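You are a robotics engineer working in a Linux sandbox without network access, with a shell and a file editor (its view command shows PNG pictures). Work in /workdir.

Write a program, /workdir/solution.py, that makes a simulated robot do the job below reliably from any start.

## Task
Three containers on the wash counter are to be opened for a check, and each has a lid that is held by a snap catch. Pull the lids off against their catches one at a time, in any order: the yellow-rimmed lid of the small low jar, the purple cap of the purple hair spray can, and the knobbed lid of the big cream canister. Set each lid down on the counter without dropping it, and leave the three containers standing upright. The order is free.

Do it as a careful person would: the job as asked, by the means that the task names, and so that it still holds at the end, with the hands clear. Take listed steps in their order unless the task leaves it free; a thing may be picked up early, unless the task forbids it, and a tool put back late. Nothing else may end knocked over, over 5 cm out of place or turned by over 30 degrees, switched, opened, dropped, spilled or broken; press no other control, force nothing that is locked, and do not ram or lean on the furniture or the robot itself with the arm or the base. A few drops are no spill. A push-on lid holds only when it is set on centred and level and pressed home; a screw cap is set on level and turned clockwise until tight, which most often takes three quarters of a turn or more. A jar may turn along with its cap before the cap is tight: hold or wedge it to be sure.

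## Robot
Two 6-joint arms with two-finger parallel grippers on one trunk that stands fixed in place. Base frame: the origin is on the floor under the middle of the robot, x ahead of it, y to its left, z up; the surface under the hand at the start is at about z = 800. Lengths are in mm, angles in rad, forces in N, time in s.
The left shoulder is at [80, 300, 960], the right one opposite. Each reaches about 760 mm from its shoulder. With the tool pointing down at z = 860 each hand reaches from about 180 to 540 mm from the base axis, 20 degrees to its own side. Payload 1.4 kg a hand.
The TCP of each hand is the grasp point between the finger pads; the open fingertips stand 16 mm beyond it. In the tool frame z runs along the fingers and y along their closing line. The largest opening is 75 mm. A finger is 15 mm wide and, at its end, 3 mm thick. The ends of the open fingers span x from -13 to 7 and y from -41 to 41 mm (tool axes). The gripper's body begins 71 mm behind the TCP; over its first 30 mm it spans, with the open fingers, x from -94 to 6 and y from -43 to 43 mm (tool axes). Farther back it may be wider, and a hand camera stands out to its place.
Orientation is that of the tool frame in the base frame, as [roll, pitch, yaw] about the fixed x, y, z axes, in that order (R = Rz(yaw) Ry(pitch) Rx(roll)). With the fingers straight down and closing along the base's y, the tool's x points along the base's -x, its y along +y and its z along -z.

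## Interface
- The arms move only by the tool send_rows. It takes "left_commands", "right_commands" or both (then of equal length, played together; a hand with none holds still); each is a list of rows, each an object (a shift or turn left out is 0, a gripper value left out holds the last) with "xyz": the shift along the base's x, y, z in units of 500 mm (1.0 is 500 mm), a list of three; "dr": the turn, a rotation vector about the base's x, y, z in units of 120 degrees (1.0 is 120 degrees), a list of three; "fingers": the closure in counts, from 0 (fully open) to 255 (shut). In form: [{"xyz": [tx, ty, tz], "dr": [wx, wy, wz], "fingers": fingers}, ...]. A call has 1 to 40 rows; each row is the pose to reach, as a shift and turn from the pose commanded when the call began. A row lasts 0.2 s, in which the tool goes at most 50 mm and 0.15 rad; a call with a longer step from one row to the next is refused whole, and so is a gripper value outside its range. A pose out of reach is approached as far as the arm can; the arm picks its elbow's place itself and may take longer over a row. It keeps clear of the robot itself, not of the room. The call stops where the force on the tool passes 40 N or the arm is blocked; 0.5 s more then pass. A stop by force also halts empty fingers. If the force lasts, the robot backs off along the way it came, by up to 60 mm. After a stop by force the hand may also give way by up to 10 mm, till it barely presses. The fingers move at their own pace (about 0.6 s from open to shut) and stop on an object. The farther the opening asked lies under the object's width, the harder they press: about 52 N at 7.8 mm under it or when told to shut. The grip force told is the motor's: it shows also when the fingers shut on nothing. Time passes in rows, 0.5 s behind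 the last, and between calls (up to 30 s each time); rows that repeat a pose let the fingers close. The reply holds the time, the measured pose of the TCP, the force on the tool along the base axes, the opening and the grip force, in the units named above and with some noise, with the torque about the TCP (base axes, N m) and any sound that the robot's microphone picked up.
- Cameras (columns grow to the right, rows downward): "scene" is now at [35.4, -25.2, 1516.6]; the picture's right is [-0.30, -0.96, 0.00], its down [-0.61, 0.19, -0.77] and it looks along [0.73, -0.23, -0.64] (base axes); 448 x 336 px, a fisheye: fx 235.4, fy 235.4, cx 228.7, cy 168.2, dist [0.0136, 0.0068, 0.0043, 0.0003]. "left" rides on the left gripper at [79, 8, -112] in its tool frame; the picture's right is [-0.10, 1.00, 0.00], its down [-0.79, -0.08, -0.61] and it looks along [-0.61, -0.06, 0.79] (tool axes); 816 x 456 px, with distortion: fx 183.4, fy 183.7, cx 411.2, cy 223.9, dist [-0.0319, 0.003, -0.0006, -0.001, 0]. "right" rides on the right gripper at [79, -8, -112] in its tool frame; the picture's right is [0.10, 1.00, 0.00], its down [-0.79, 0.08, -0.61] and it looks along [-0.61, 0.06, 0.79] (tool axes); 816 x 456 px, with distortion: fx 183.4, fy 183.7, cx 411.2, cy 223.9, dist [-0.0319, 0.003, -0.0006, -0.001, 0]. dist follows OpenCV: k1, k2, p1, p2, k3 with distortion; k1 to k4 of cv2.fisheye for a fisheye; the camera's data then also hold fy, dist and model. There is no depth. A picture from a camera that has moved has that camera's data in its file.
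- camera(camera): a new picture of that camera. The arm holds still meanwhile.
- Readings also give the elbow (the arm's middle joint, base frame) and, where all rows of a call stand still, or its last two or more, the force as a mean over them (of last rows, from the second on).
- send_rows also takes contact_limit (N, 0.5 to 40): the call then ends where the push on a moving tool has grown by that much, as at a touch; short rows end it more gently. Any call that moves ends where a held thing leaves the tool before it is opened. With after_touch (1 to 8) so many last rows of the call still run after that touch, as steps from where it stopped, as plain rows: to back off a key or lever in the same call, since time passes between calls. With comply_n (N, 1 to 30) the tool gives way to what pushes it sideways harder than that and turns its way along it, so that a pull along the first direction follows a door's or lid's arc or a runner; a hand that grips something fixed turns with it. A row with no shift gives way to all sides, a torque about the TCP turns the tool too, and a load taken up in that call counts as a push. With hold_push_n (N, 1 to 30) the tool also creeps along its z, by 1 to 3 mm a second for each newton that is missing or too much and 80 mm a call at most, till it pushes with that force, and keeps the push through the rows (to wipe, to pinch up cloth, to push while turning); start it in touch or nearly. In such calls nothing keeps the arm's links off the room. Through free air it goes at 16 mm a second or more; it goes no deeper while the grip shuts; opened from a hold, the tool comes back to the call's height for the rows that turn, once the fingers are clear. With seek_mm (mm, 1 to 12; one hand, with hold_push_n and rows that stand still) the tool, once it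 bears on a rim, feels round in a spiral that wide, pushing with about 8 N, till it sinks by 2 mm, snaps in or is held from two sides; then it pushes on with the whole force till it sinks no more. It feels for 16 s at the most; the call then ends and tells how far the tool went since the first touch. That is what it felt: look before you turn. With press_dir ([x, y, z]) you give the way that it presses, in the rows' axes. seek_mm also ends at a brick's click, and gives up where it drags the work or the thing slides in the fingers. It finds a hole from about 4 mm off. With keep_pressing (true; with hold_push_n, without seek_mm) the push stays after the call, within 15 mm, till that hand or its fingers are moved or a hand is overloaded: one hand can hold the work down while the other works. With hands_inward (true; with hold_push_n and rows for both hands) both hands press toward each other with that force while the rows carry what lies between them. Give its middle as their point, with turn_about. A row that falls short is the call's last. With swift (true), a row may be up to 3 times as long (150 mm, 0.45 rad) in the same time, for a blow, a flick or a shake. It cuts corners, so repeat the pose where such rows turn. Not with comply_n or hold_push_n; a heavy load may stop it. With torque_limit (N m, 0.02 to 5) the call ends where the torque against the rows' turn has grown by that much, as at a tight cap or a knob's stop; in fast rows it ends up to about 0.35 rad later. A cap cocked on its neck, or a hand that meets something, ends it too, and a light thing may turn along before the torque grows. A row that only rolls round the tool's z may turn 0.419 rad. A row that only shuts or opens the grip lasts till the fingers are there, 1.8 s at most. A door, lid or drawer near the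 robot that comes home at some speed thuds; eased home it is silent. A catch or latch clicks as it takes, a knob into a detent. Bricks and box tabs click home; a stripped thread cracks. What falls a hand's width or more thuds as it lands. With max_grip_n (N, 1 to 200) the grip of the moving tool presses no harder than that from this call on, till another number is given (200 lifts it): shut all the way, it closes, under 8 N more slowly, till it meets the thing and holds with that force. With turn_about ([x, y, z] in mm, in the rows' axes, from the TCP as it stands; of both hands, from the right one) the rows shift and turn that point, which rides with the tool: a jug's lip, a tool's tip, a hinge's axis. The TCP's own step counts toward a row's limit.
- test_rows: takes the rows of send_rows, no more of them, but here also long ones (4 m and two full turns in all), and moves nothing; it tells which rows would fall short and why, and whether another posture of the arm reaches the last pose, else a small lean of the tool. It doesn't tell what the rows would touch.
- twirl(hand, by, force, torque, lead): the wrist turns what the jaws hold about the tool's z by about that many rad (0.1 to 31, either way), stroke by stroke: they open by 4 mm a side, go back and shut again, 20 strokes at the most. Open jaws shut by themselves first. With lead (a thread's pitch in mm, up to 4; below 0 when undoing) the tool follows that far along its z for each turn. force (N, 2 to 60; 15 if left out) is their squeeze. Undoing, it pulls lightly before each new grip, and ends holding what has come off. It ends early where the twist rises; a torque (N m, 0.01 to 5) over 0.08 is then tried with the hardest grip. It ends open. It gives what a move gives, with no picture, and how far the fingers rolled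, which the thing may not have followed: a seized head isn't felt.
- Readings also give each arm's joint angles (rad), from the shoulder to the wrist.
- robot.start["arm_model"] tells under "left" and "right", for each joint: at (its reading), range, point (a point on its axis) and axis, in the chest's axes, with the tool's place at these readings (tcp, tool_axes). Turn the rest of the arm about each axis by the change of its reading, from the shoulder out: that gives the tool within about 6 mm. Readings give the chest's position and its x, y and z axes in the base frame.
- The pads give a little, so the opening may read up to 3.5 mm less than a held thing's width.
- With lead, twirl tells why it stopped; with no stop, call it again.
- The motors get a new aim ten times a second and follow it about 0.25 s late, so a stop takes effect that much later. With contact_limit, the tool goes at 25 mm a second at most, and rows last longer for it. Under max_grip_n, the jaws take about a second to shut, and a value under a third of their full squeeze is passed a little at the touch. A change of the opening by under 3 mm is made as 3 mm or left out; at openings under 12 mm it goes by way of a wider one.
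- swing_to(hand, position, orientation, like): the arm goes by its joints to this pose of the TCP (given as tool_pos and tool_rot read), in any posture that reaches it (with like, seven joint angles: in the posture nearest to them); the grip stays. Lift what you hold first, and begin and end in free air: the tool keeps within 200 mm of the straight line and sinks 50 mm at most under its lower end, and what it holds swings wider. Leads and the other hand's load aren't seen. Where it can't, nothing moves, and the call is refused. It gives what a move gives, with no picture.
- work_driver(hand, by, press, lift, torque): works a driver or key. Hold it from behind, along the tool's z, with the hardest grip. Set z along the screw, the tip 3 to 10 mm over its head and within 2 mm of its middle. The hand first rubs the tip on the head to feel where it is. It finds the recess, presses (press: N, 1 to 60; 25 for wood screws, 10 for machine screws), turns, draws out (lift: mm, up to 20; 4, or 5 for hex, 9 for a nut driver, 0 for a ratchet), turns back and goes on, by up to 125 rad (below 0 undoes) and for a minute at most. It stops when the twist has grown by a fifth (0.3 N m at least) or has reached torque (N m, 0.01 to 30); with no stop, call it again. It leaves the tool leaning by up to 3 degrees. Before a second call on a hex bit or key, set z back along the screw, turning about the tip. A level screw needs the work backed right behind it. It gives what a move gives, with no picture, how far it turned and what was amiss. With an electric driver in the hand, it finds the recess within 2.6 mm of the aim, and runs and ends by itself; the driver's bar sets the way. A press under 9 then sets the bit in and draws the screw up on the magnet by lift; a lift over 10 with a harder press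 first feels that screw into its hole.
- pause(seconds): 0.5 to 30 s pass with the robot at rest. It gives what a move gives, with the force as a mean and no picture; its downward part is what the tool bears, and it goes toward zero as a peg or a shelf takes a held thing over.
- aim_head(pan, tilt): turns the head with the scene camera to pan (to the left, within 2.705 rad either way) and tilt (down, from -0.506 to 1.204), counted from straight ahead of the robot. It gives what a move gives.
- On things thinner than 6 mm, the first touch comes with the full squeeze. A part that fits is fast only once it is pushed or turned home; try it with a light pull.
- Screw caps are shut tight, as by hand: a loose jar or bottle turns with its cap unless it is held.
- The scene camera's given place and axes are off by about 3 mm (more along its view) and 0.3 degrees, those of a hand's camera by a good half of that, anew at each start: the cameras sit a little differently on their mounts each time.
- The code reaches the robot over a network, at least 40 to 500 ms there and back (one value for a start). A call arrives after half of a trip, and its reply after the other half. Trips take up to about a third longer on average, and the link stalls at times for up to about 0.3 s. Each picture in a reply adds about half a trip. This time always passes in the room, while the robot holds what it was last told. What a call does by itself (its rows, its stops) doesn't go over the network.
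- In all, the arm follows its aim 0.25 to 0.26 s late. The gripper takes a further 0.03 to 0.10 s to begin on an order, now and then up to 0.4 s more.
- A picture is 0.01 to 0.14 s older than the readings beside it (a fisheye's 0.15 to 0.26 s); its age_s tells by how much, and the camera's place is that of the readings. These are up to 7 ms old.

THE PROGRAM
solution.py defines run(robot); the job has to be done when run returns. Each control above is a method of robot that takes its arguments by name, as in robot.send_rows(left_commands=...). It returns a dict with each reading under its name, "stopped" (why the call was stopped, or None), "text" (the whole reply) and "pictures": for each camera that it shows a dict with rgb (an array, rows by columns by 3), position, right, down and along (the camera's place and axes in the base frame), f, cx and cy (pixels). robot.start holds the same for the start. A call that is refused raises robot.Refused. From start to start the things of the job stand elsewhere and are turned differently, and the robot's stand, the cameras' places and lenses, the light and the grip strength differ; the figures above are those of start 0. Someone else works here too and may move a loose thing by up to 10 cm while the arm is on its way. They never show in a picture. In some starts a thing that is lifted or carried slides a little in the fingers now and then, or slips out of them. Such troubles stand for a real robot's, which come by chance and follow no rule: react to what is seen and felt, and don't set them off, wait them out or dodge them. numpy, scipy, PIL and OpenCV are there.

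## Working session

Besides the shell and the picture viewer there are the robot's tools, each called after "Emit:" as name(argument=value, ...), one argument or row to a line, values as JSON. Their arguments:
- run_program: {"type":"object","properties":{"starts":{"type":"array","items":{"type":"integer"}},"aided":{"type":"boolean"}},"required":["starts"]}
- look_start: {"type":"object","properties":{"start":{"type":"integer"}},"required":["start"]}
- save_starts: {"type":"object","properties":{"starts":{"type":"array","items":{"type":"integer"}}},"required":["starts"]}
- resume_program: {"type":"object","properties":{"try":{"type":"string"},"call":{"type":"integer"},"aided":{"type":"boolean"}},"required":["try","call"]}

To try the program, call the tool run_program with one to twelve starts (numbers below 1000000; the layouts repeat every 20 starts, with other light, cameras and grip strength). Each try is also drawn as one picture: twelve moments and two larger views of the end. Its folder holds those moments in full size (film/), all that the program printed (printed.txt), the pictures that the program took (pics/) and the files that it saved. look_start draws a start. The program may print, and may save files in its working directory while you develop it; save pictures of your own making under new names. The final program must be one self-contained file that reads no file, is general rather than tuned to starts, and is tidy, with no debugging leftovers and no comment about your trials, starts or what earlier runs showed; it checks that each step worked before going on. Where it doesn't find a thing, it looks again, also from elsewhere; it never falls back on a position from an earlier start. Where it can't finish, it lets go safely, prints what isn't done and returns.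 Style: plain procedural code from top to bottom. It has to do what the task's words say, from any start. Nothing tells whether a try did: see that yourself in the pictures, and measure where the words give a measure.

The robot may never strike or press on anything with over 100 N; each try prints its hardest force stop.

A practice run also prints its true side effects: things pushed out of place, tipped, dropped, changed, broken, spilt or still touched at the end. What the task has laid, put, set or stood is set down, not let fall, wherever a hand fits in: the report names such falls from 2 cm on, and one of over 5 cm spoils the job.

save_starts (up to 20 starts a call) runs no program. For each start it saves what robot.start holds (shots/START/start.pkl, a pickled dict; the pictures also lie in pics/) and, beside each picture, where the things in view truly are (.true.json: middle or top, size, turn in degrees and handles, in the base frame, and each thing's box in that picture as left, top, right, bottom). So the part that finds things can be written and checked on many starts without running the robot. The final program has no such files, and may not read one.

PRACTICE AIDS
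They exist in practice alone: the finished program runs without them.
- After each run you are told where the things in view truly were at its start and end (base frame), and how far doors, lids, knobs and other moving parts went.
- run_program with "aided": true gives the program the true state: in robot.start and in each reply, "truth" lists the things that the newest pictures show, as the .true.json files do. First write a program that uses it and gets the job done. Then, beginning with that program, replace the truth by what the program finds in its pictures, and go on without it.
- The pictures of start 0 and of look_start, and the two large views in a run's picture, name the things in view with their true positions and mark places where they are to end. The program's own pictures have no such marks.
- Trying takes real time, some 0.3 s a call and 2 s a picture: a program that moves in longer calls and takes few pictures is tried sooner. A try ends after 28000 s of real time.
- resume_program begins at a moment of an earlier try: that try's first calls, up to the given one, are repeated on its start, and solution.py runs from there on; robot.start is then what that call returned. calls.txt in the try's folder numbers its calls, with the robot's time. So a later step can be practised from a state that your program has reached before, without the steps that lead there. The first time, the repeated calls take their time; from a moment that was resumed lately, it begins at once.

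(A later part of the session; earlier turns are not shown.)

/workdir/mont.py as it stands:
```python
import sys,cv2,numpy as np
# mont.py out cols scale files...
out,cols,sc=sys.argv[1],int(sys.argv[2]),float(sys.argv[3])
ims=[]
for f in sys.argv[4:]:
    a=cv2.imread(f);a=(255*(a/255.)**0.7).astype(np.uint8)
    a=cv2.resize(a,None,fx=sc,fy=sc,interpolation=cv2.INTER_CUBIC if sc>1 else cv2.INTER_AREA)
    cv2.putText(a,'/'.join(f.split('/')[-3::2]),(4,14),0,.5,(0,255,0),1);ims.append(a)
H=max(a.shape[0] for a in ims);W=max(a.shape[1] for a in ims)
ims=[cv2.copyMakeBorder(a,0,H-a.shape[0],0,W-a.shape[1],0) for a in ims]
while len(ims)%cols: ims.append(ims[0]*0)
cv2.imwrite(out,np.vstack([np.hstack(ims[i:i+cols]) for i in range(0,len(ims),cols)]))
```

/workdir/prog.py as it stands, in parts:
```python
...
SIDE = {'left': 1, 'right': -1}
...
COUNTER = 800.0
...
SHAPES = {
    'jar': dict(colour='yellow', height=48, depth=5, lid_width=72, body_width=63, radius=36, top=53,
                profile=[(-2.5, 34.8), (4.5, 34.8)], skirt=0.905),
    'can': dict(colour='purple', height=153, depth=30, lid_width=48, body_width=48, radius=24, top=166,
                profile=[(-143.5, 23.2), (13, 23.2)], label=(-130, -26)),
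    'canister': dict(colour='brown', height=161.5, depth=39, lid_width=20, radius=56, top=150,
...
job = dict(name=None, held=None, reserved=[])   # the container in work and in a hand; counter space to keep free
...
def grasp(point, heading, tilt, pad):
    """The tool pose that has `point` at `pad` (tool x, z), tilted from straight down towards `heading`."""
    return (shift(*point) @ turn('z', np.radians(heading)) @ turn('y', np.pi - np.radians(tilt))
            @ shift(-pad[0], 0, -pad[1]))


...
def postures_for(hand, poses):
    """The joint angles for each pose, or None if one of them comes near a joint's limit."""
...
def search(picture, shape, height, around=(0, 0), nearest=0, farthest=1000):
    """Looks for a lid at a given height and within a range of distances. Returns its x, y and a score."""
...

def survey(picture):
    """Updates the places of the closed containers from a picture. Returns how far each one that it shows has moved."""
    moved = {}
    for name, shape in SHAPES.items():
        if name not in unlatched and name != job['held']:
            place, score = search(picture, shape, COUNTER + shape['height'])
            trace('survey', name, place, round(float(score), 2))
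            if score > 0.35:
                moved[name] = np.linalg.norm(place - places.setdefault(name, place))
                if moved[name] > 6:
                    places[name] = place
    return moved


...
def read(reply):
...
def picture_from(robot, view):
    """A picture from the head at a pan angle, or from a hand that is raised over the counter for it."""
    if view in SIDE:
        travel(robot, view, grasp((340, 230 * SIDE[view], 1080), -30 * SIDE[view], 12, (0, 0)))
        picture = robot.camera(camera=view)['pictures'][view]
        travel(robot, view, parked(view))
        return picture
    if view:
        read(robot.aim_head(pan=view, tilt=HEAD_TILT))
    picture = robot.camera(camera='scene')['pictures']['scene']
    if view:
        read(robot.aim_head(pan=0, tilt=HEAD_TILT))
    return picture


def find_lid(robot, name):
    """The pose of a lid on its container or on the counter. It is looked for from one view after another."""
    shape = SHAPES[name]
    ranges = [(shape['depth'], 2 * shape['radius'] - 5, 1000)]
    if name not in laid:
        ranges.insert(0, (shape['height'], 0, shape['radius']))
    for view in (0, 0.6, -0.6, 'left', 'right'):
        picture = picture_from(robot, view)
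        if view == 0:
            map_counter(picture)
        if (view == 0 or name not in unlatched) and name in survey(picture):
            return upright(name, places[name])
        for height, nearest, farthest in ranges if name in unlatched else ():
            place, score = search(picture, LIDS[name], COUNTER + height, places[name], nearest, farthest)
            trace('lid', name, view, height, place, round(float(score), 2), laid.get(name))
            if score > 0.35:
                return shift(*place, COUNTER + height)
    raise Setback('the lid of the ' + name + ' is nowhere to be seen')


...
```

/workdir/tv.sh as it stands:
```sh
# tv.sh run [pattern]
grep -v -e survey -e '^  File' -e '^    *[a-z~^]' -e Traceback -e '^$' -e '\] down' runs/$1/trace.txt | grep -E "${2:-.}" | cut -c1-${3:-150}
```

```bash
cd /workdir; ./tv.sh 023_start1017 'FAULT|SETB|lid |heard|take|spot|edge|off|look' 150
```

```text
cwd /workdir/runs/023_start1017 [('jar', 'above', 1), ('can', 'carried', 2), ('canister', 'off', 1)]
[2] edge 380.0 
[7] edge 380.0 
[10] look left jar [ -7.2 -17.9  16.9] [-3.8 -3.2] share 0.99 surprise 3.0 
[12] look left jar [-0.8 -1.3 -1.3] [-0.5 -1.7] share 0.96 surprise 1.7 
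[18] take left 70.7  ~ jar [500, -1, 825] 0° rim [500, -1, 848] 0°
[27] look right jar [ 0.3 -4.4 13.2] [0.6 0.3] share 0.74 surprise 1.3 
[29] look right jar [-0.3  1.8 -1.1] [-0.4  0. ] share 0.75 surprise 0.4 
   # 31 55.8 send_rows ['heard: pop']
[32] take right 61.2  ~ jar [515, 12, 836] 36° rim [522, 26, 864] 35°
[34] off 23.1  ~ jar [515, 13, 836] 36° rim [525, 39, 881] 35°
[36] spot [575. 120.] 
      FAULT ('jar', 'above') left
[57] SETBACK injected slip  ~ jar [510, 3, 825] 0° rim [579, 110, 805] 0°
[58] edge 380.0 
[58] lid jar 0 48 None 0.0 None 
[58] lid jar 0 5 [587.3 113.3] 0.58 None 
[61] look left jar [ -3.5 -10.5  13.9] [-2.3 -5.4] share 1.00 surprise 1.6 
[63] look left jar [-1.5 -0.9 -2.7] [-0.3  0. ] share 0.94 surprise 0.5 
[69] take left 70.7  ~ can [551, 224, 877] 0° cap [551, 224, 944] 0°
[71] off 20.4  ~ can [551, 224, 877] 0° cap [551, 224, 944] 0°
[72] spot [ 455. -105.] 
[86] edge 380.0 
[86] lid jar 0 5 [464.4 -90.8] 0.6 [ 455. -105.] 
[87] edge 380.0 
[90] look left can [ -7.8   1.  -13.4] [ 2.2 -0.9] share 0.64 surprise 2.3 
[92] look left can [-4.6  5.7 -0.1] [-0.2 -0.4] share 0.66 surprise 1.2 
[96] take left 46.9  ~ can [551, 224, 877] 0° cap [550, 224, 944] 0°
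[110] look right can [ 4.7  4.8 10.7] [ 1.2 -2.3] share 0.62 surprise 0.8 
[112] look right can [-1.5  1.8  0.6] [-0.7 -0.3] share 0.54 surprise 0.7 
[118] take right 46.9  ~ can [458, 120, 877] 0° cap [458, 120, 944] 0°
   # 121 211.8 send_rows ['heard: pop']
[124] off 50.8  ~ can [459, 120, 877] 0° cap [457, 120, 995] 1°
[126] spot [ 435. -330.] 
      FAULT ('can', 'carried') left
[146] SETBACK injected slip  ~ can [543, 225, 877] 0° cap [450, -330, 821] 0°
[151] edge 380.0 
[151] lid can 0 30 [ 456. -328.] 0.45 [ 435. -330.] 
[152] edge 380.0 
[155] look right canister [-2.3  5.1 11.6] [ 0.1 -1.2] share 0.84 surprise 0.9 
[157] look right canister [-2.1  0.3 -0.7] [-0.7  0.3] share 0.85 surprise 0.5 
[160] take right 19.6  ~ tin [606, -141, 870] 3° knob [604, -138, 945] 3°
   # 161 282.8 send_rows ['heard: pop']
[164] off 55.8  ~ tin [607, -141, 869] 2° knob [601, -139, 1001] 3°
      FAULT ('canister', 'off') right
[166] SETBACK injected slip  ~ tin [607, -142, 869] 2° knob [605, -140, 946] 2°
[171] edge 380.0 
[171] lid canister 0 161.5 [ 612.5 -138.5] 0.7 None 
[174] look right canister [-3.7  5.2 13.1] [-1.1 -2.4] share 0.84 surprise 1.0 
[176] look right canister [-1.8  0.4 -1. ] [-0.3  2.6] share 0.86 surprise 0.6 
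[180] take right 19.6  ~ tin [607, -141, 869] 2° knob [604, -139, 946] 3°
[182] off 55.7  ~ tin [606, -142, 870] 3° knob [603, -139, 1002] 2°
[183] spot [ 480. -215.] 
[198] edge 380.0 
[198] lid canister 0 39 [ 495. -209.] 0.86 [ 480. -215.] 
```

Emit:
run_program(
  starts=[212,1001,1004,1005,1003],
  aided=true,
)

```text
start 212: the program ran to its end; ended at 246 s after 168 calls; force stops 0; side effects: none; picture: runs/024_start212/film.png
truly, at the start (base frame, mm): body butter jar middle [350.0, -150.0, 825.0], turned -90.0 degrees; hair spray can middle [402.0, 29.0, 877.0], turned 126.0 degrees; canister middle [457.0, -292.0, 869.0], turned -91.0 degrees; lid middle [350.0, -150.0, 848.0], turned -90.0 degrees; lid middle [454.0, -290.0, 945.0], turned -91.0 degrees; top left vanity drawer middle [450.0, 310.0, 678.0], slid to 0.0 (shut 0.0, open 465.0); hairbrush middle [576.0, 463.0, 820.0], turned -42.0 degrees; lid middle [402.0, 29.0, 944.0], turned 126.0 degrees; towel middle [597.0, -165.0, 841.0], its own corners [[491.0, 17.0, 806.0], [484.0, -342.0, 814.0], [706.0, -345.0, 834.0], [706.0, 20.0, 832.0]], 45% lying open; second left vanity drawer middle [450.0, 310.0, 547.0], slid to 0.0 (shut 0.0, open 465.0); top right vanity drawer middle [450.0, -604.0, 678.0], slid to 0.0 (shut 0.0, open 465.0)
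truly, at the end (base frame, mm): body butter jar middle [358.0, -135.0, 825.0], turned -86.0 degrees; hair spray can middle [401.0, 28.0, 877.0], turned 127.0 degrees; canister middle [457.0, -292.0, 870.0], turned -91.0 degrees; lid middle [323.0, -376.0, 822.0], turned -134.0 degrees; lid middle [309.0, -499.0, 821.0], turned -42.0 degrees; hairbrush middle [576.0, 463.0, 820.0], turned -42.0 degrees; top left vanity drawer middle [450.0, 310.0, 678.0], slid to 0.0 (shut 0.0, open 465.0); lid middle [288.0, -56.0, 805.0], turned -116.0 degrees; towel middle [597.0, -165.0, 841.0], its own corners [[491.0, 17.0, 806.0], [484.0, -342.0, 814.0], [706.0, -345.0, 834.0], [706.0, 20.0, 832.0]], 45% lying open; top right vanity drawer middle [450.0, -604.0, 678.0], slid to 0.0 (shut 0.0, open 465.0)
truly, parts that move: top left vanity drawer slides from 0 (shut) to 465 (open) mm: 0 at the start, 0 to 0 on the way, 0 at the end; second left vanity drawer slides from 0 (shut) to 465 (open) mm: 0 at the start, 0 to 0 on the way, 0 at the end; top right vanity drawer slides from 0 (shut) to 465 (open) mm: 0 at the start, 0 to 0 on the way, 0 at the end; second right vanity drawer slides from 0 (shut) to 465 (open) mm: 0 at the start, 0 to 0 on the way, 0 at the end; pop-up plug slides from 0 (shut) to 11 (open) mm: -0 at the start, -0 to -0 on the way, -0 at the end
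The lid of the jar is off and lies on the counter.
The lid of the can is off and lies on the counter.
The lid of the canister is off and lies on the counter.

start 1001: the program ran to its end; ended at 457 s after 281 calls; force stops 0; side effects: none; picture: runs/024_start1001/film.png
truly, at the start (base frame, mm): body butter jar middle [550.0, -150.0, 825.0], turned -90.0 degrees; hair spray can middle [601.0, 91.0, 877.0], turned 62.0 degrees; canister middle [657.0, -292.0, 869.0], turned -91.0 degrees; lid middle [550.0, -150.0, 848.0], turned -90.0 degrees; lid middle [654.0, -290.0, 945.0], turned -91.0 degrees; lid middle [601.0, 91.0, 944.0], turned 62.0 degrees; top left vanity drawer middle [650.0, 310.0, 678.0], slid to 0.0 (shut 0.0, open 465.0); second left vanity drawer middle [650.0, 310.0, 547.0], slid to 0.0 (shut 0.0, open 465.0); hairbrush middle [776.0, 463.0, 820.0], turned -42.0 degrees; towel middle [797.0, -165.0, 841.0], its own corners [[691.0, 17.0, 806.0], [684.0, -342.0, 814.0], [906.0, -345.0, 834.0], [906.0, 20.0, 832.0]], 45% lying open; top right vanity drawer middle [650.0, -604.0, 678.0], slid to 0.0 (shut 0.0, open 465.0)
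truly, at the end (base frame, mm): body butter jar middle [559.0, -147.0, 825.0], turned -92.0 degrees; hair spray can middle [601.0, 92.0, 877.0], turned 62.0 degrees; canister middle [657.0, -292.0, 869.0], turned -91.0 degrees; lid middle [503.0, -240.0, 805.0], turned -112.0 degrees; lid middle [515.0, 174.0, 822.0], turned -46.0 degrees
truly, parts that move: top left vanity drawer slides from 0 (shut) to 465 (open) mm: 0 at the start, 0 to 0 on the way, 0 at the end; second left vanity drawer slides from 0 (shut) to 465 (open) mm: 0 at the start, 0 to 0 on the way, 0 at the end; top right vanity drawer slides from 0 (shut) to 465 (open) mm: 0 at the start, 0 to 0 on the way, 0 at the end; pop-up plug slides from 0 (shut) to 11 (open) mm: -0 at the start, -0 to -0 on the way, -0 at the end; second right vanity drawer slides from 0 (shut) to 465 (open) mm: 0 at the start, 0 to 0 on the way, 0 at the end
Working on the jar: injected slip
Working on the can: injected slip
Working on the canister: injected slip
The lid of the jar is off and lies on the counter.
The lid of the can is off and lies on the counter.
The lid of the canister is off and lies on the counter.

start 1004: the program ran to its end; ended at 219 s after 151 calls; force stops 0; side effects: none; picture: runs/024_start1004/film.png
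truly, at the start (base frame, mm): body butter jar middle [400.0, -100.0, 825.0], turned -90.0 degrees; hair spray can middle [425.0, 20.0, 877.0], turned -71.0 degrees; canister middle [507.0, -242.0, 869.0], turned -91.0 degrees; lid middle [504.0, -240.0, 945.0], turned -91.0 degrees; lid middle [400.0, -100.0, 848.0], turned -90.0 degrees; top left vanity drawer middle [500.0, 360.0, 678.0], slid to 0.0 (shut 0.0, open 465.0); lid middle [425.0, 20.0, 944.0], turned -71.0 degrees; hairbrush middle [626.0, 513.0, 820.0], turned -42.0 degrees; second left vanity drawer middle [500.0, 360.0, 547.0], slid to 0.0 (shut 0.0, open 465.0); top right vanity drawer middle [500.0, -554.0, 678.0], slid to 0.0 (shut 0.0, open 465.0); towel middle [647.0, -115.0, 841.0], its own corners [[541.0, 67.0, 806.0], [534.0, -292.0, 814.0], [756.0, -295.0, 834.0], [756.0, 70.0, 832.0]], 45% lying open
truly, at the end (base frame, mm): body butter jar middle [389.0, -114.0, 825.0], turned -90.0 degrees; hair spray can middle [424.0, 18.0, 877.0], turned -71.0 degrees; canister middle [509.0, -242.0, 869.0], turned -91.0 degrees; lid middle [395.0, -325.0, 822.0], turned -103.0 degrees; lid middle [467.0, 280.0, 805.0], turned -72.0 degrees; top left vanity drawer middle [500.0, 360.0, 678.0], slid to 0.0 (shut 0.0, open 465.0); hairbrush middle [626.0, 513.0, 820.0], turned -42.0 degrees; top right vanity drawer middle [500.0, -554.0, 678.0], slid to 0.0 (shut 0.0, open 465.0); lid middle [337.0, -7.0, 821.0], turned -125.0 degrees
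truly, parts that move: top left vanity drawer slides from 0 (shut) to 465 (open) mm: 0 at the start, 0 to 0 on the way, 0 at the end; second left vanity drawer slides from 0 (shut) to 465 (open) mm: 0 at the start, 0 to 0 on the way, 0 at the end; top right vanity drawer slides from 0 (shut) to 465 (open) mm: 0 at the start, 0 to 0 on the way, 0 at the end; third left vanity drawer slides from 0 (shut) to 465 (open) mm: 0 at the start, 0 to 0 on the way, 0 at the end; pop-up plug slides from 0 (shut) to 11 (open) mm: -0 at the start, -0 to -0 on the way, -0 at the end; second right vanity drawer slides from 0 (shut) to 465 (open) mm: 0 at the start, 0 to 0 on the way, 0 at the end
Working on the jar: injected slip
Working on the can: injected slip
The lid of the jar is off and lies on the counter.
Not done: the jar has not been put back in its place.
The lid of the can is off and lies on the counter.
Not done: the can has not been put back in its place.
The lid of the canister is off and lies on the counter.

start 1005: the program ran to its end; ended at 359 s after 261 calls; force stops 0; side effects: body butter jar was pushed out of place; picture: runs/024_start1005/film.png
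truly, at the start (base frame, mm): body butter jar middle [450.0, 50.0, 825.0], turned -90.0 degrees; hair spray can middle [496.0, 202.0, 877.0], turned 69.0 degrees; canister middle [557.0, -92.0, 869.0], turned -91.0 degrees; lid middle [496.0, 202.0, 944.0], turned 69.0 degrees; lid middle [450.0, 50.0, 848.0], turned -90.0 degrees; lid middle [554.0, -90.0, 945.0], turned -91.0 degrees; top right vanity drawer middle [550.0, -404.0, 678.0], slid to 0.0 (shut 0.0, open 465.0); top left vanity drawer middle [550.0, 510.0, 678.0], slid to 0.0 (shut 0.0, open 465.0); second right vanity drawer middle [550.0, -404.0, 547.0], slid to 0.0 (shut 0.0, open 465.0); cleaning cloth middle [785.0, -332.0, 815.0], its own corners [[728.0, -324.0, 822.0], [812.0, -346.0, 834.0], [846.0, -263.0, 804.0], [765.0, -257.0, 813.0]], 41% lying open; towel middle [697.0, 35.0, 841.0], its own corners [[591.0, 217.0, 806.0], [584.0, -142.0, 814.0], [806.0, -145.0, 834.0], [806.0, 220.0, 832.0]], 45% lying open; second left vanity drawer middle [550.0, 510.0, 547.0], slid to 0.0 (shut 0.0, open 465.0)
truly, at the end (base frame, mm): body butter jar middle [414.0, -4.0, 825.0], turned -77.0 degrees; hair spray can middle [499.0, 201.0, 877.0], turned 58.0 degrees; canister middle [558.0, -91.0, 870.0], turned -91.0 degrees; lid middle [486.0, -217.0, 822.0], turned -99.0 degrees; lid middle [390.0, -88.0, 821.0], turned -6.0 degrees; top right vanity drawer middle [550.0, -404.0, 678.0], slid to 0.0 (shut 0.0, open 465.0); lid middle [442.0, 24.0, 833.0], turned -68.0 degrees; top left vanity drawer middle [550.0, 510.0, 678.0], slid to 0.0 (shut 0.0, open 465.0)
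truly, parts that move: top right vanity drawer slides from 0 (shut) to 465 (open) mm: 0 at the start, 0 to 0 on the way, 0 at the end; top left vanity drawer slides from 0 (shut) to 465 (open) mm: 0 at the start, 0 to 0 on the way, 0 at the end; second right vanity drawer slides from 0 (shut) to 465 (open) mm: 0 at the start, 0 to 0 on the way, 0 at the end; second left vanity drawer slides from 0 (shut) to 465 (open) mm: 0 at the start, 0 to 0 on the way, 0 at the end; pop-up plug slides from 0 (shut) to 11 (open) mm: -0 at the start, -0 to -0 on the way, -0 at the end
Working on the jar: injected slip
Working on the jar: the lid of the jar is nowhere to be seen
Working on the jar: the lid of the jar is nowhere to be seen
Working on the jar: the lid of the jar is nowhere to be seen
Working on the can: injected slip
Working on the jar: the lid of the jar is nowhere to be seen
Working on the jar: the lid of the jar is nowhere to be seen
Working on the jar: the lid of the jar is nowhere to be seen
Working on the jar: the lid of the jar is nowhere to be seen
Not done: the lid of the jar is loose, but has not been laid down.
Not done: the jar has not been put back in its place.
The lid of the can is off and lies on the counter.
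The lid of the canister is off and lies on the counter.

start 1003: the program ran to its end; ended at 687 s after 438 calls; force stops 0; side effects: none; picture: runs/024_start1003/film.png
truly, at the start (base frame, mm): body butter jar middle [450.0, 0.0, 825.0], turned -90.0 degrees; hair spray can middle [470.0, 256.0, 877.0], turned 45.0 degrees; canister middle [557.0, -142.0, 869.0], turned -91.0 degrees; lid middle [470.0, 256.0, 944.0], turned 45.0 degrees; lid middle [554.0, -140.0, 945.0], turned -91.0 degrees; top right vanity drawer middle [550.0, -454.0, 678.0], slid to 0.0 (shut 0.0, open 465.0); lid middle [450.0, 0.0, 848.0], turned -90.0 degrees; top left vanity drawer middle [550.0, 460.0, 678.0], slid to 0.0 (shut 0.0, open 465.0); second right vanity drawer middle [550.0, -454.0, 547.0], slid to 0.0 (shut 0.0, open 465.0); cleaning cloth middle [785.0, -382.0, 815.0], its own corners [[728.0, -374.0, 822.0], [812.0, -396.0, 834.0], [846.0, -313.0, 804.0], [765.0, -307.0, 813.0]], 41% lying open; towel middle [697.0, -15.0, 841.0], its own corners [[591.0, 167.0, 806.0], [584.0, -192.0, 814.0], [806.0, -195.0, 834.0], [806.0, 170.0, 832.0]], 45% lying open; second left vanity drawer middle [550.0, 460.0, 547.0], slid to 0.0 (shut 0.0, open 465.0)
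truly, at the end (base frame, mm): body butter jar middle [450.0, 0.0, 825.0], turned -90.0 degrees; hair spray can middle [470.0, 256.0, 877.0], turned 45.0 degrees; canister middle [557.0, -142.0, 869.0], turned -91.0 degrees; lid middle [470.0, 256.0, 944.0], turned 45.0 degrees; lid middle [554.0, -140.0, 945.0], turned -91.0 degrees; top left vanity drawer middle [550.0, 460.0, 678.0], slid to 0.0 (shut 0.0, open 465.0); top right vanity drawer middle [550.0, -454.0, 678.0], slid to 0.0 (shut 0.0, open 465.0); lid middle [450.0, 0.0, 848.0], turned -90.0 degrees
truly, parts that move: top right vanity drawer slides from 0 (shut) to 465 (open) mm: 0 at the start, 0 to 0 on the way, 0 at the end; top left vanity drawer slides from 0 (shut) to 465 (open) mm: 0 at the start, 0 to 0 on the way, 0 at the end; second right vanity drawer slides from 0 (shut) to 465 (open) mm: 0 at the start, 0 to 0 on the way, 0 at the end; second left vanity drawer slides from 0 (shut) to 465 (open) mm: 0 at the start, 0 to 0 on the way, 0 at the end
Working on the jar: the canister has been moved
Working on the jar: the canister has been moved
Working on the jar: the canister has been moved
Working on the jar: the canister has been moved
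Working on the can: the lid of the can is nowhere to be seen
Working on the can: the lid of the can is nowhere to be seen
Working on the can: the lid of the can is nowhere to be seen
Working on the can: the lid of the can is nowhere to be seen
Working on the canister: the jar has been moved
Working on the canister: the jar has been moved
Working on the canister: the jar has been moved
Working on the canister: the jar has been moved
Working on the jar: the canister has been moved
Working on the jar: the canister has been moved
Working on the jar: the canister has been moved
Working on the jar: the canister has been moved
Working on the can: the lid of the can is nowhere to be seen
Working on the can: the lid of the can is nowhere to be seen
Working on the can: the lid of the can is nowhere to be seen
Working on the can: the lid of the can is nowhere to be seen
Working on the canister: the jar has been moved
Working on the canister: the jar has been moved
Working on the canister: the jar has been moved
Working on the canister: the jar has been moved
Not done: the jar is still closed.
Not done: the can is still closed.
Not done: the canister is still closed.
```

```bash
cd /workdir; grep -E 'survey|moved' runs/024_start1003/trace.txt | sed -n '1,60p' | awk '{printf "%s | ", $0} END{print ""}' | cut -c1-2500; ls runs/024_start1003/pics | grep -v json | sed -n 1,12p | tr '\n' ' '; L=$(ls runs/024_start1003/pics/*left.png | sed -n 2p); R=$(ls runs/024_start1003/pics/*right.png | sed -n 2p); python3 mont.py a.png 2 0.8 $L $R; ./tv.sh 024_start1005 'FAULT|SETB|lid jar|heard|take|spot|off' 150 | head -20
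```

```text
[2] survey jar [452.8   7.6] 0.69  | [2] survey can [469.6 263.2] 0.56  | [2] survey canister [ 557.3 -132.7] 0.81  | [7] survey jar None 0.0  | [7] survey can None 0.0  | [7] survey canister None 0.0  | [10] survey jar None 0.0  | [10] survey can None 0.0  | [10] survey canister None 0.0  | [13] survey jar None 0.0  | [13] survey can None 0.0  | [13] survey canister None 0.0  | [16] survey jar [453. -16.] 0.18  | [16] survey can [467. 248.] 0.32  | [16] survey canister None 0.0  | [19] survey jar [440. -23.] 0.49  | [19] survey can [451.3 161.3] 0.16  | [19] survey canister [ 532. -162.] 0.76  | [21] survey jar None 0.0  | [21] survey can None 0.0  | [21] survey canister [ 555.6 -133.2] 0.82  | [21] moved canister 37  | [22] SETBACK the canister has been moved  ~ jar [450, 0, 825] 0° rim [450, 0, 848] 0° | [27] survey jar None 0.0  | [27] survey can None 0.0  | [27] survey canister None 0.0  | [30] survey jar None 0.0  | [30] survey can None 0.0  | [30] survey canister None 0.0  | [33] survey jar None 0.0  | [33] survey can None 0.0  | [33] survey canister None 0.0  | [36] survey jar [453. -16.] 0.13  | [36] survey can [467. 248.] 0.31  | [36] survey canister [370.  74.] 0.01  | [39] survey jar [440. -23.] 0.46  | [39] survey can [457.2 176. ] 0.16  | [39] survey canister [ 532. -162.] 0.76  | [41] survey jar None 0.0  | [41] survey can None 0.0  | [41] survey canister [ 556. -133.] 0.8  | [41] moved canister 38  | [42] SETBACK the canister has been moved  ~ jar [450, 0, 825] 0° rim [450, 0, 848] 0° | [47] survey jar None 0.0  | [47] survey can None 0.0  | [47] survey canister None 0.0  | [50] survey jar None 0.0  | [50] survey can None 0.0  | [50] survey canister None 0.0  | [53] survey jar None 0.0  | [53] survey can None 0.0  | [53] survey canister None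 0.0  | [56] survey jar [452.7 -15.3] 0.16  | [56] survey can [467. 248.] 0.32  | [56] survey canister [682. 112.] 0.01  | [59] survey jar [440.7 -22.7] 0.45  | [59] survey can [451.5 162.5] 0.14  | [59] survey canister [ 532. -162.] 0.74  | [61] survey jar [ 662. -154.] 0.0  | [61] survey can None 0.0  | 
000_left.png 000_right.png 000_scene.png 002_scene.png 008_scene.png 010_scene.png 013_scene.png 016_left.png 020_right.png 025_scene.png 026_scene.png 032_scene.png cwd /workdir/runs/024_start1005 [('jar', 'off', 1), ('can', 'carried', 1)]
[15] take left 70.7  ~ jar [450, 50, 825] 0° rim [450, 50, 848] 0°
[27] take right 61.6  ~ jar [436, 23, 840] 35° rim [444, 33, 860] 35°
   # 36 50.5 send_rows ['heard: pop']
[39] off 23.3  ~ jar [433, 21, 836] 35° rim [454, 45, 878] 35°
      FAULT ('jar', 'off') left
[45] SETBACK injected slip  ~ jar [414, -4, 825] 0° rim [442, 24, 833] 59°
[50] lid jar 0 48 None 0.0 None 
[50] lid jar 0 5 None 0.0 None 
[53] lid jar 0.6 48 None 0.0 None 
[53] lid jar 0.6 5 None 0.0 None 
[56] lid jar -0.6 48 None 0.0 None 
[56] lid jar -0.6 5 None 0.0 None 
[59] lid jar left 48 None 0.0 None 
[59] lid jar left 5 None 0.0 None 
[62] lid jar right 48 [420.  -4.] 0.0 None 
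[62] lid jar right 5 None 0.0 None 
[63] SETBACK the lid of the jar is nowhere to be seen  ~ jar [414, -4, 825] 0° rim [442, 24, 833] 59°
[64] lid jar 0 48 None 0.0 None 
[64] lid jar 0 5 None 0.0 None 
```

View /workdir/a.png

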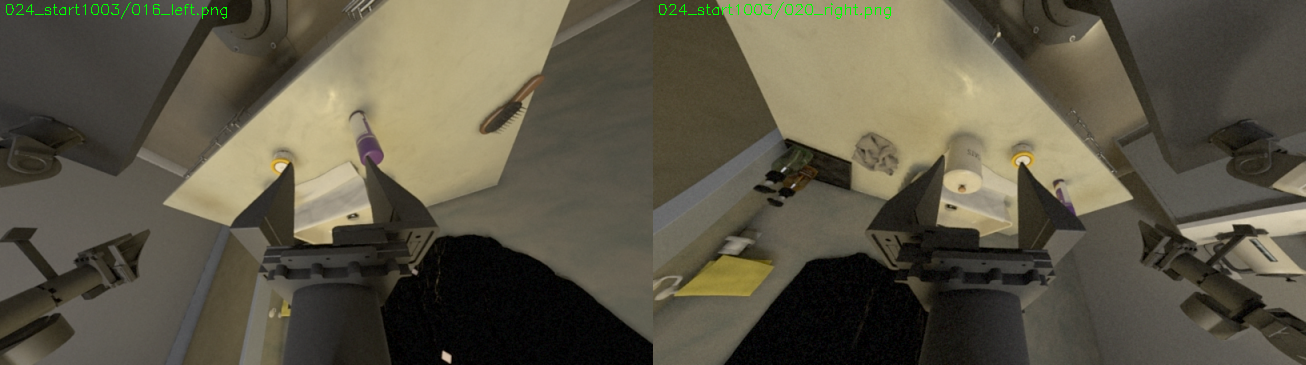

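```bash
cd /workdir; python3 - <<'E'
p2=open('p2.py').read();p3=open('p3.py').read()
def sub(s,a,b,n=1):
    assert s.count(a)>=1,a
    return s.replace(a,b) if n==0 else s.replace(a,b,n)
p2=sub(p2,"def survey(picture):","def survey(picture, names=tuple(SHAPES)):")
p2=sub(p2,'''    for name, shape in SHAPES.items():
        if name not in unlatched and name != job['held']:
            place, score = search(picture, shape, COUNTER + shape['height'])''','''    for name in names:
        if name not in unlatched and name != job['held']:
            place, score = search(picture, SHAPES[name], COUNTER + SHAPES[name]['height'])''')
p3=sub(p3,"grasp((340, 230 * SIDE[view], 1080), -30 * SIDE[view], 12, (0, 0))","grasp((420, 200 * SIDE[view], 1110), -30 * SIDE[view], 42, (0, 0))")
p3=sub(p3,'''        if (view == 0 or name not in unlatched) and name in survey(picture):''','''        if name in survey(picture, SHAPES if view == 0 else [name]):''')
open('p2.py','w').write(p2);open('p3.py','w').write(p3)
E
cat p1.py p2.py p3.py > prog.py; python3 -c "
from prog import *
for h in SIDE: print(np.degrees(postures_for(h,[grasp((420, 200 * SIDE[h], 1110), -30 * SIDE[h], 42, (0, 0))])))"
```

```text
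[[-11.75664086  -0.70589762  82.21690177  57.95373407 -12.09151924
   13.76397194]]
[[ 11.75664086  -0.70589762  82.21690177  57.95373407  12.09151924
  -13.76397194]]
```

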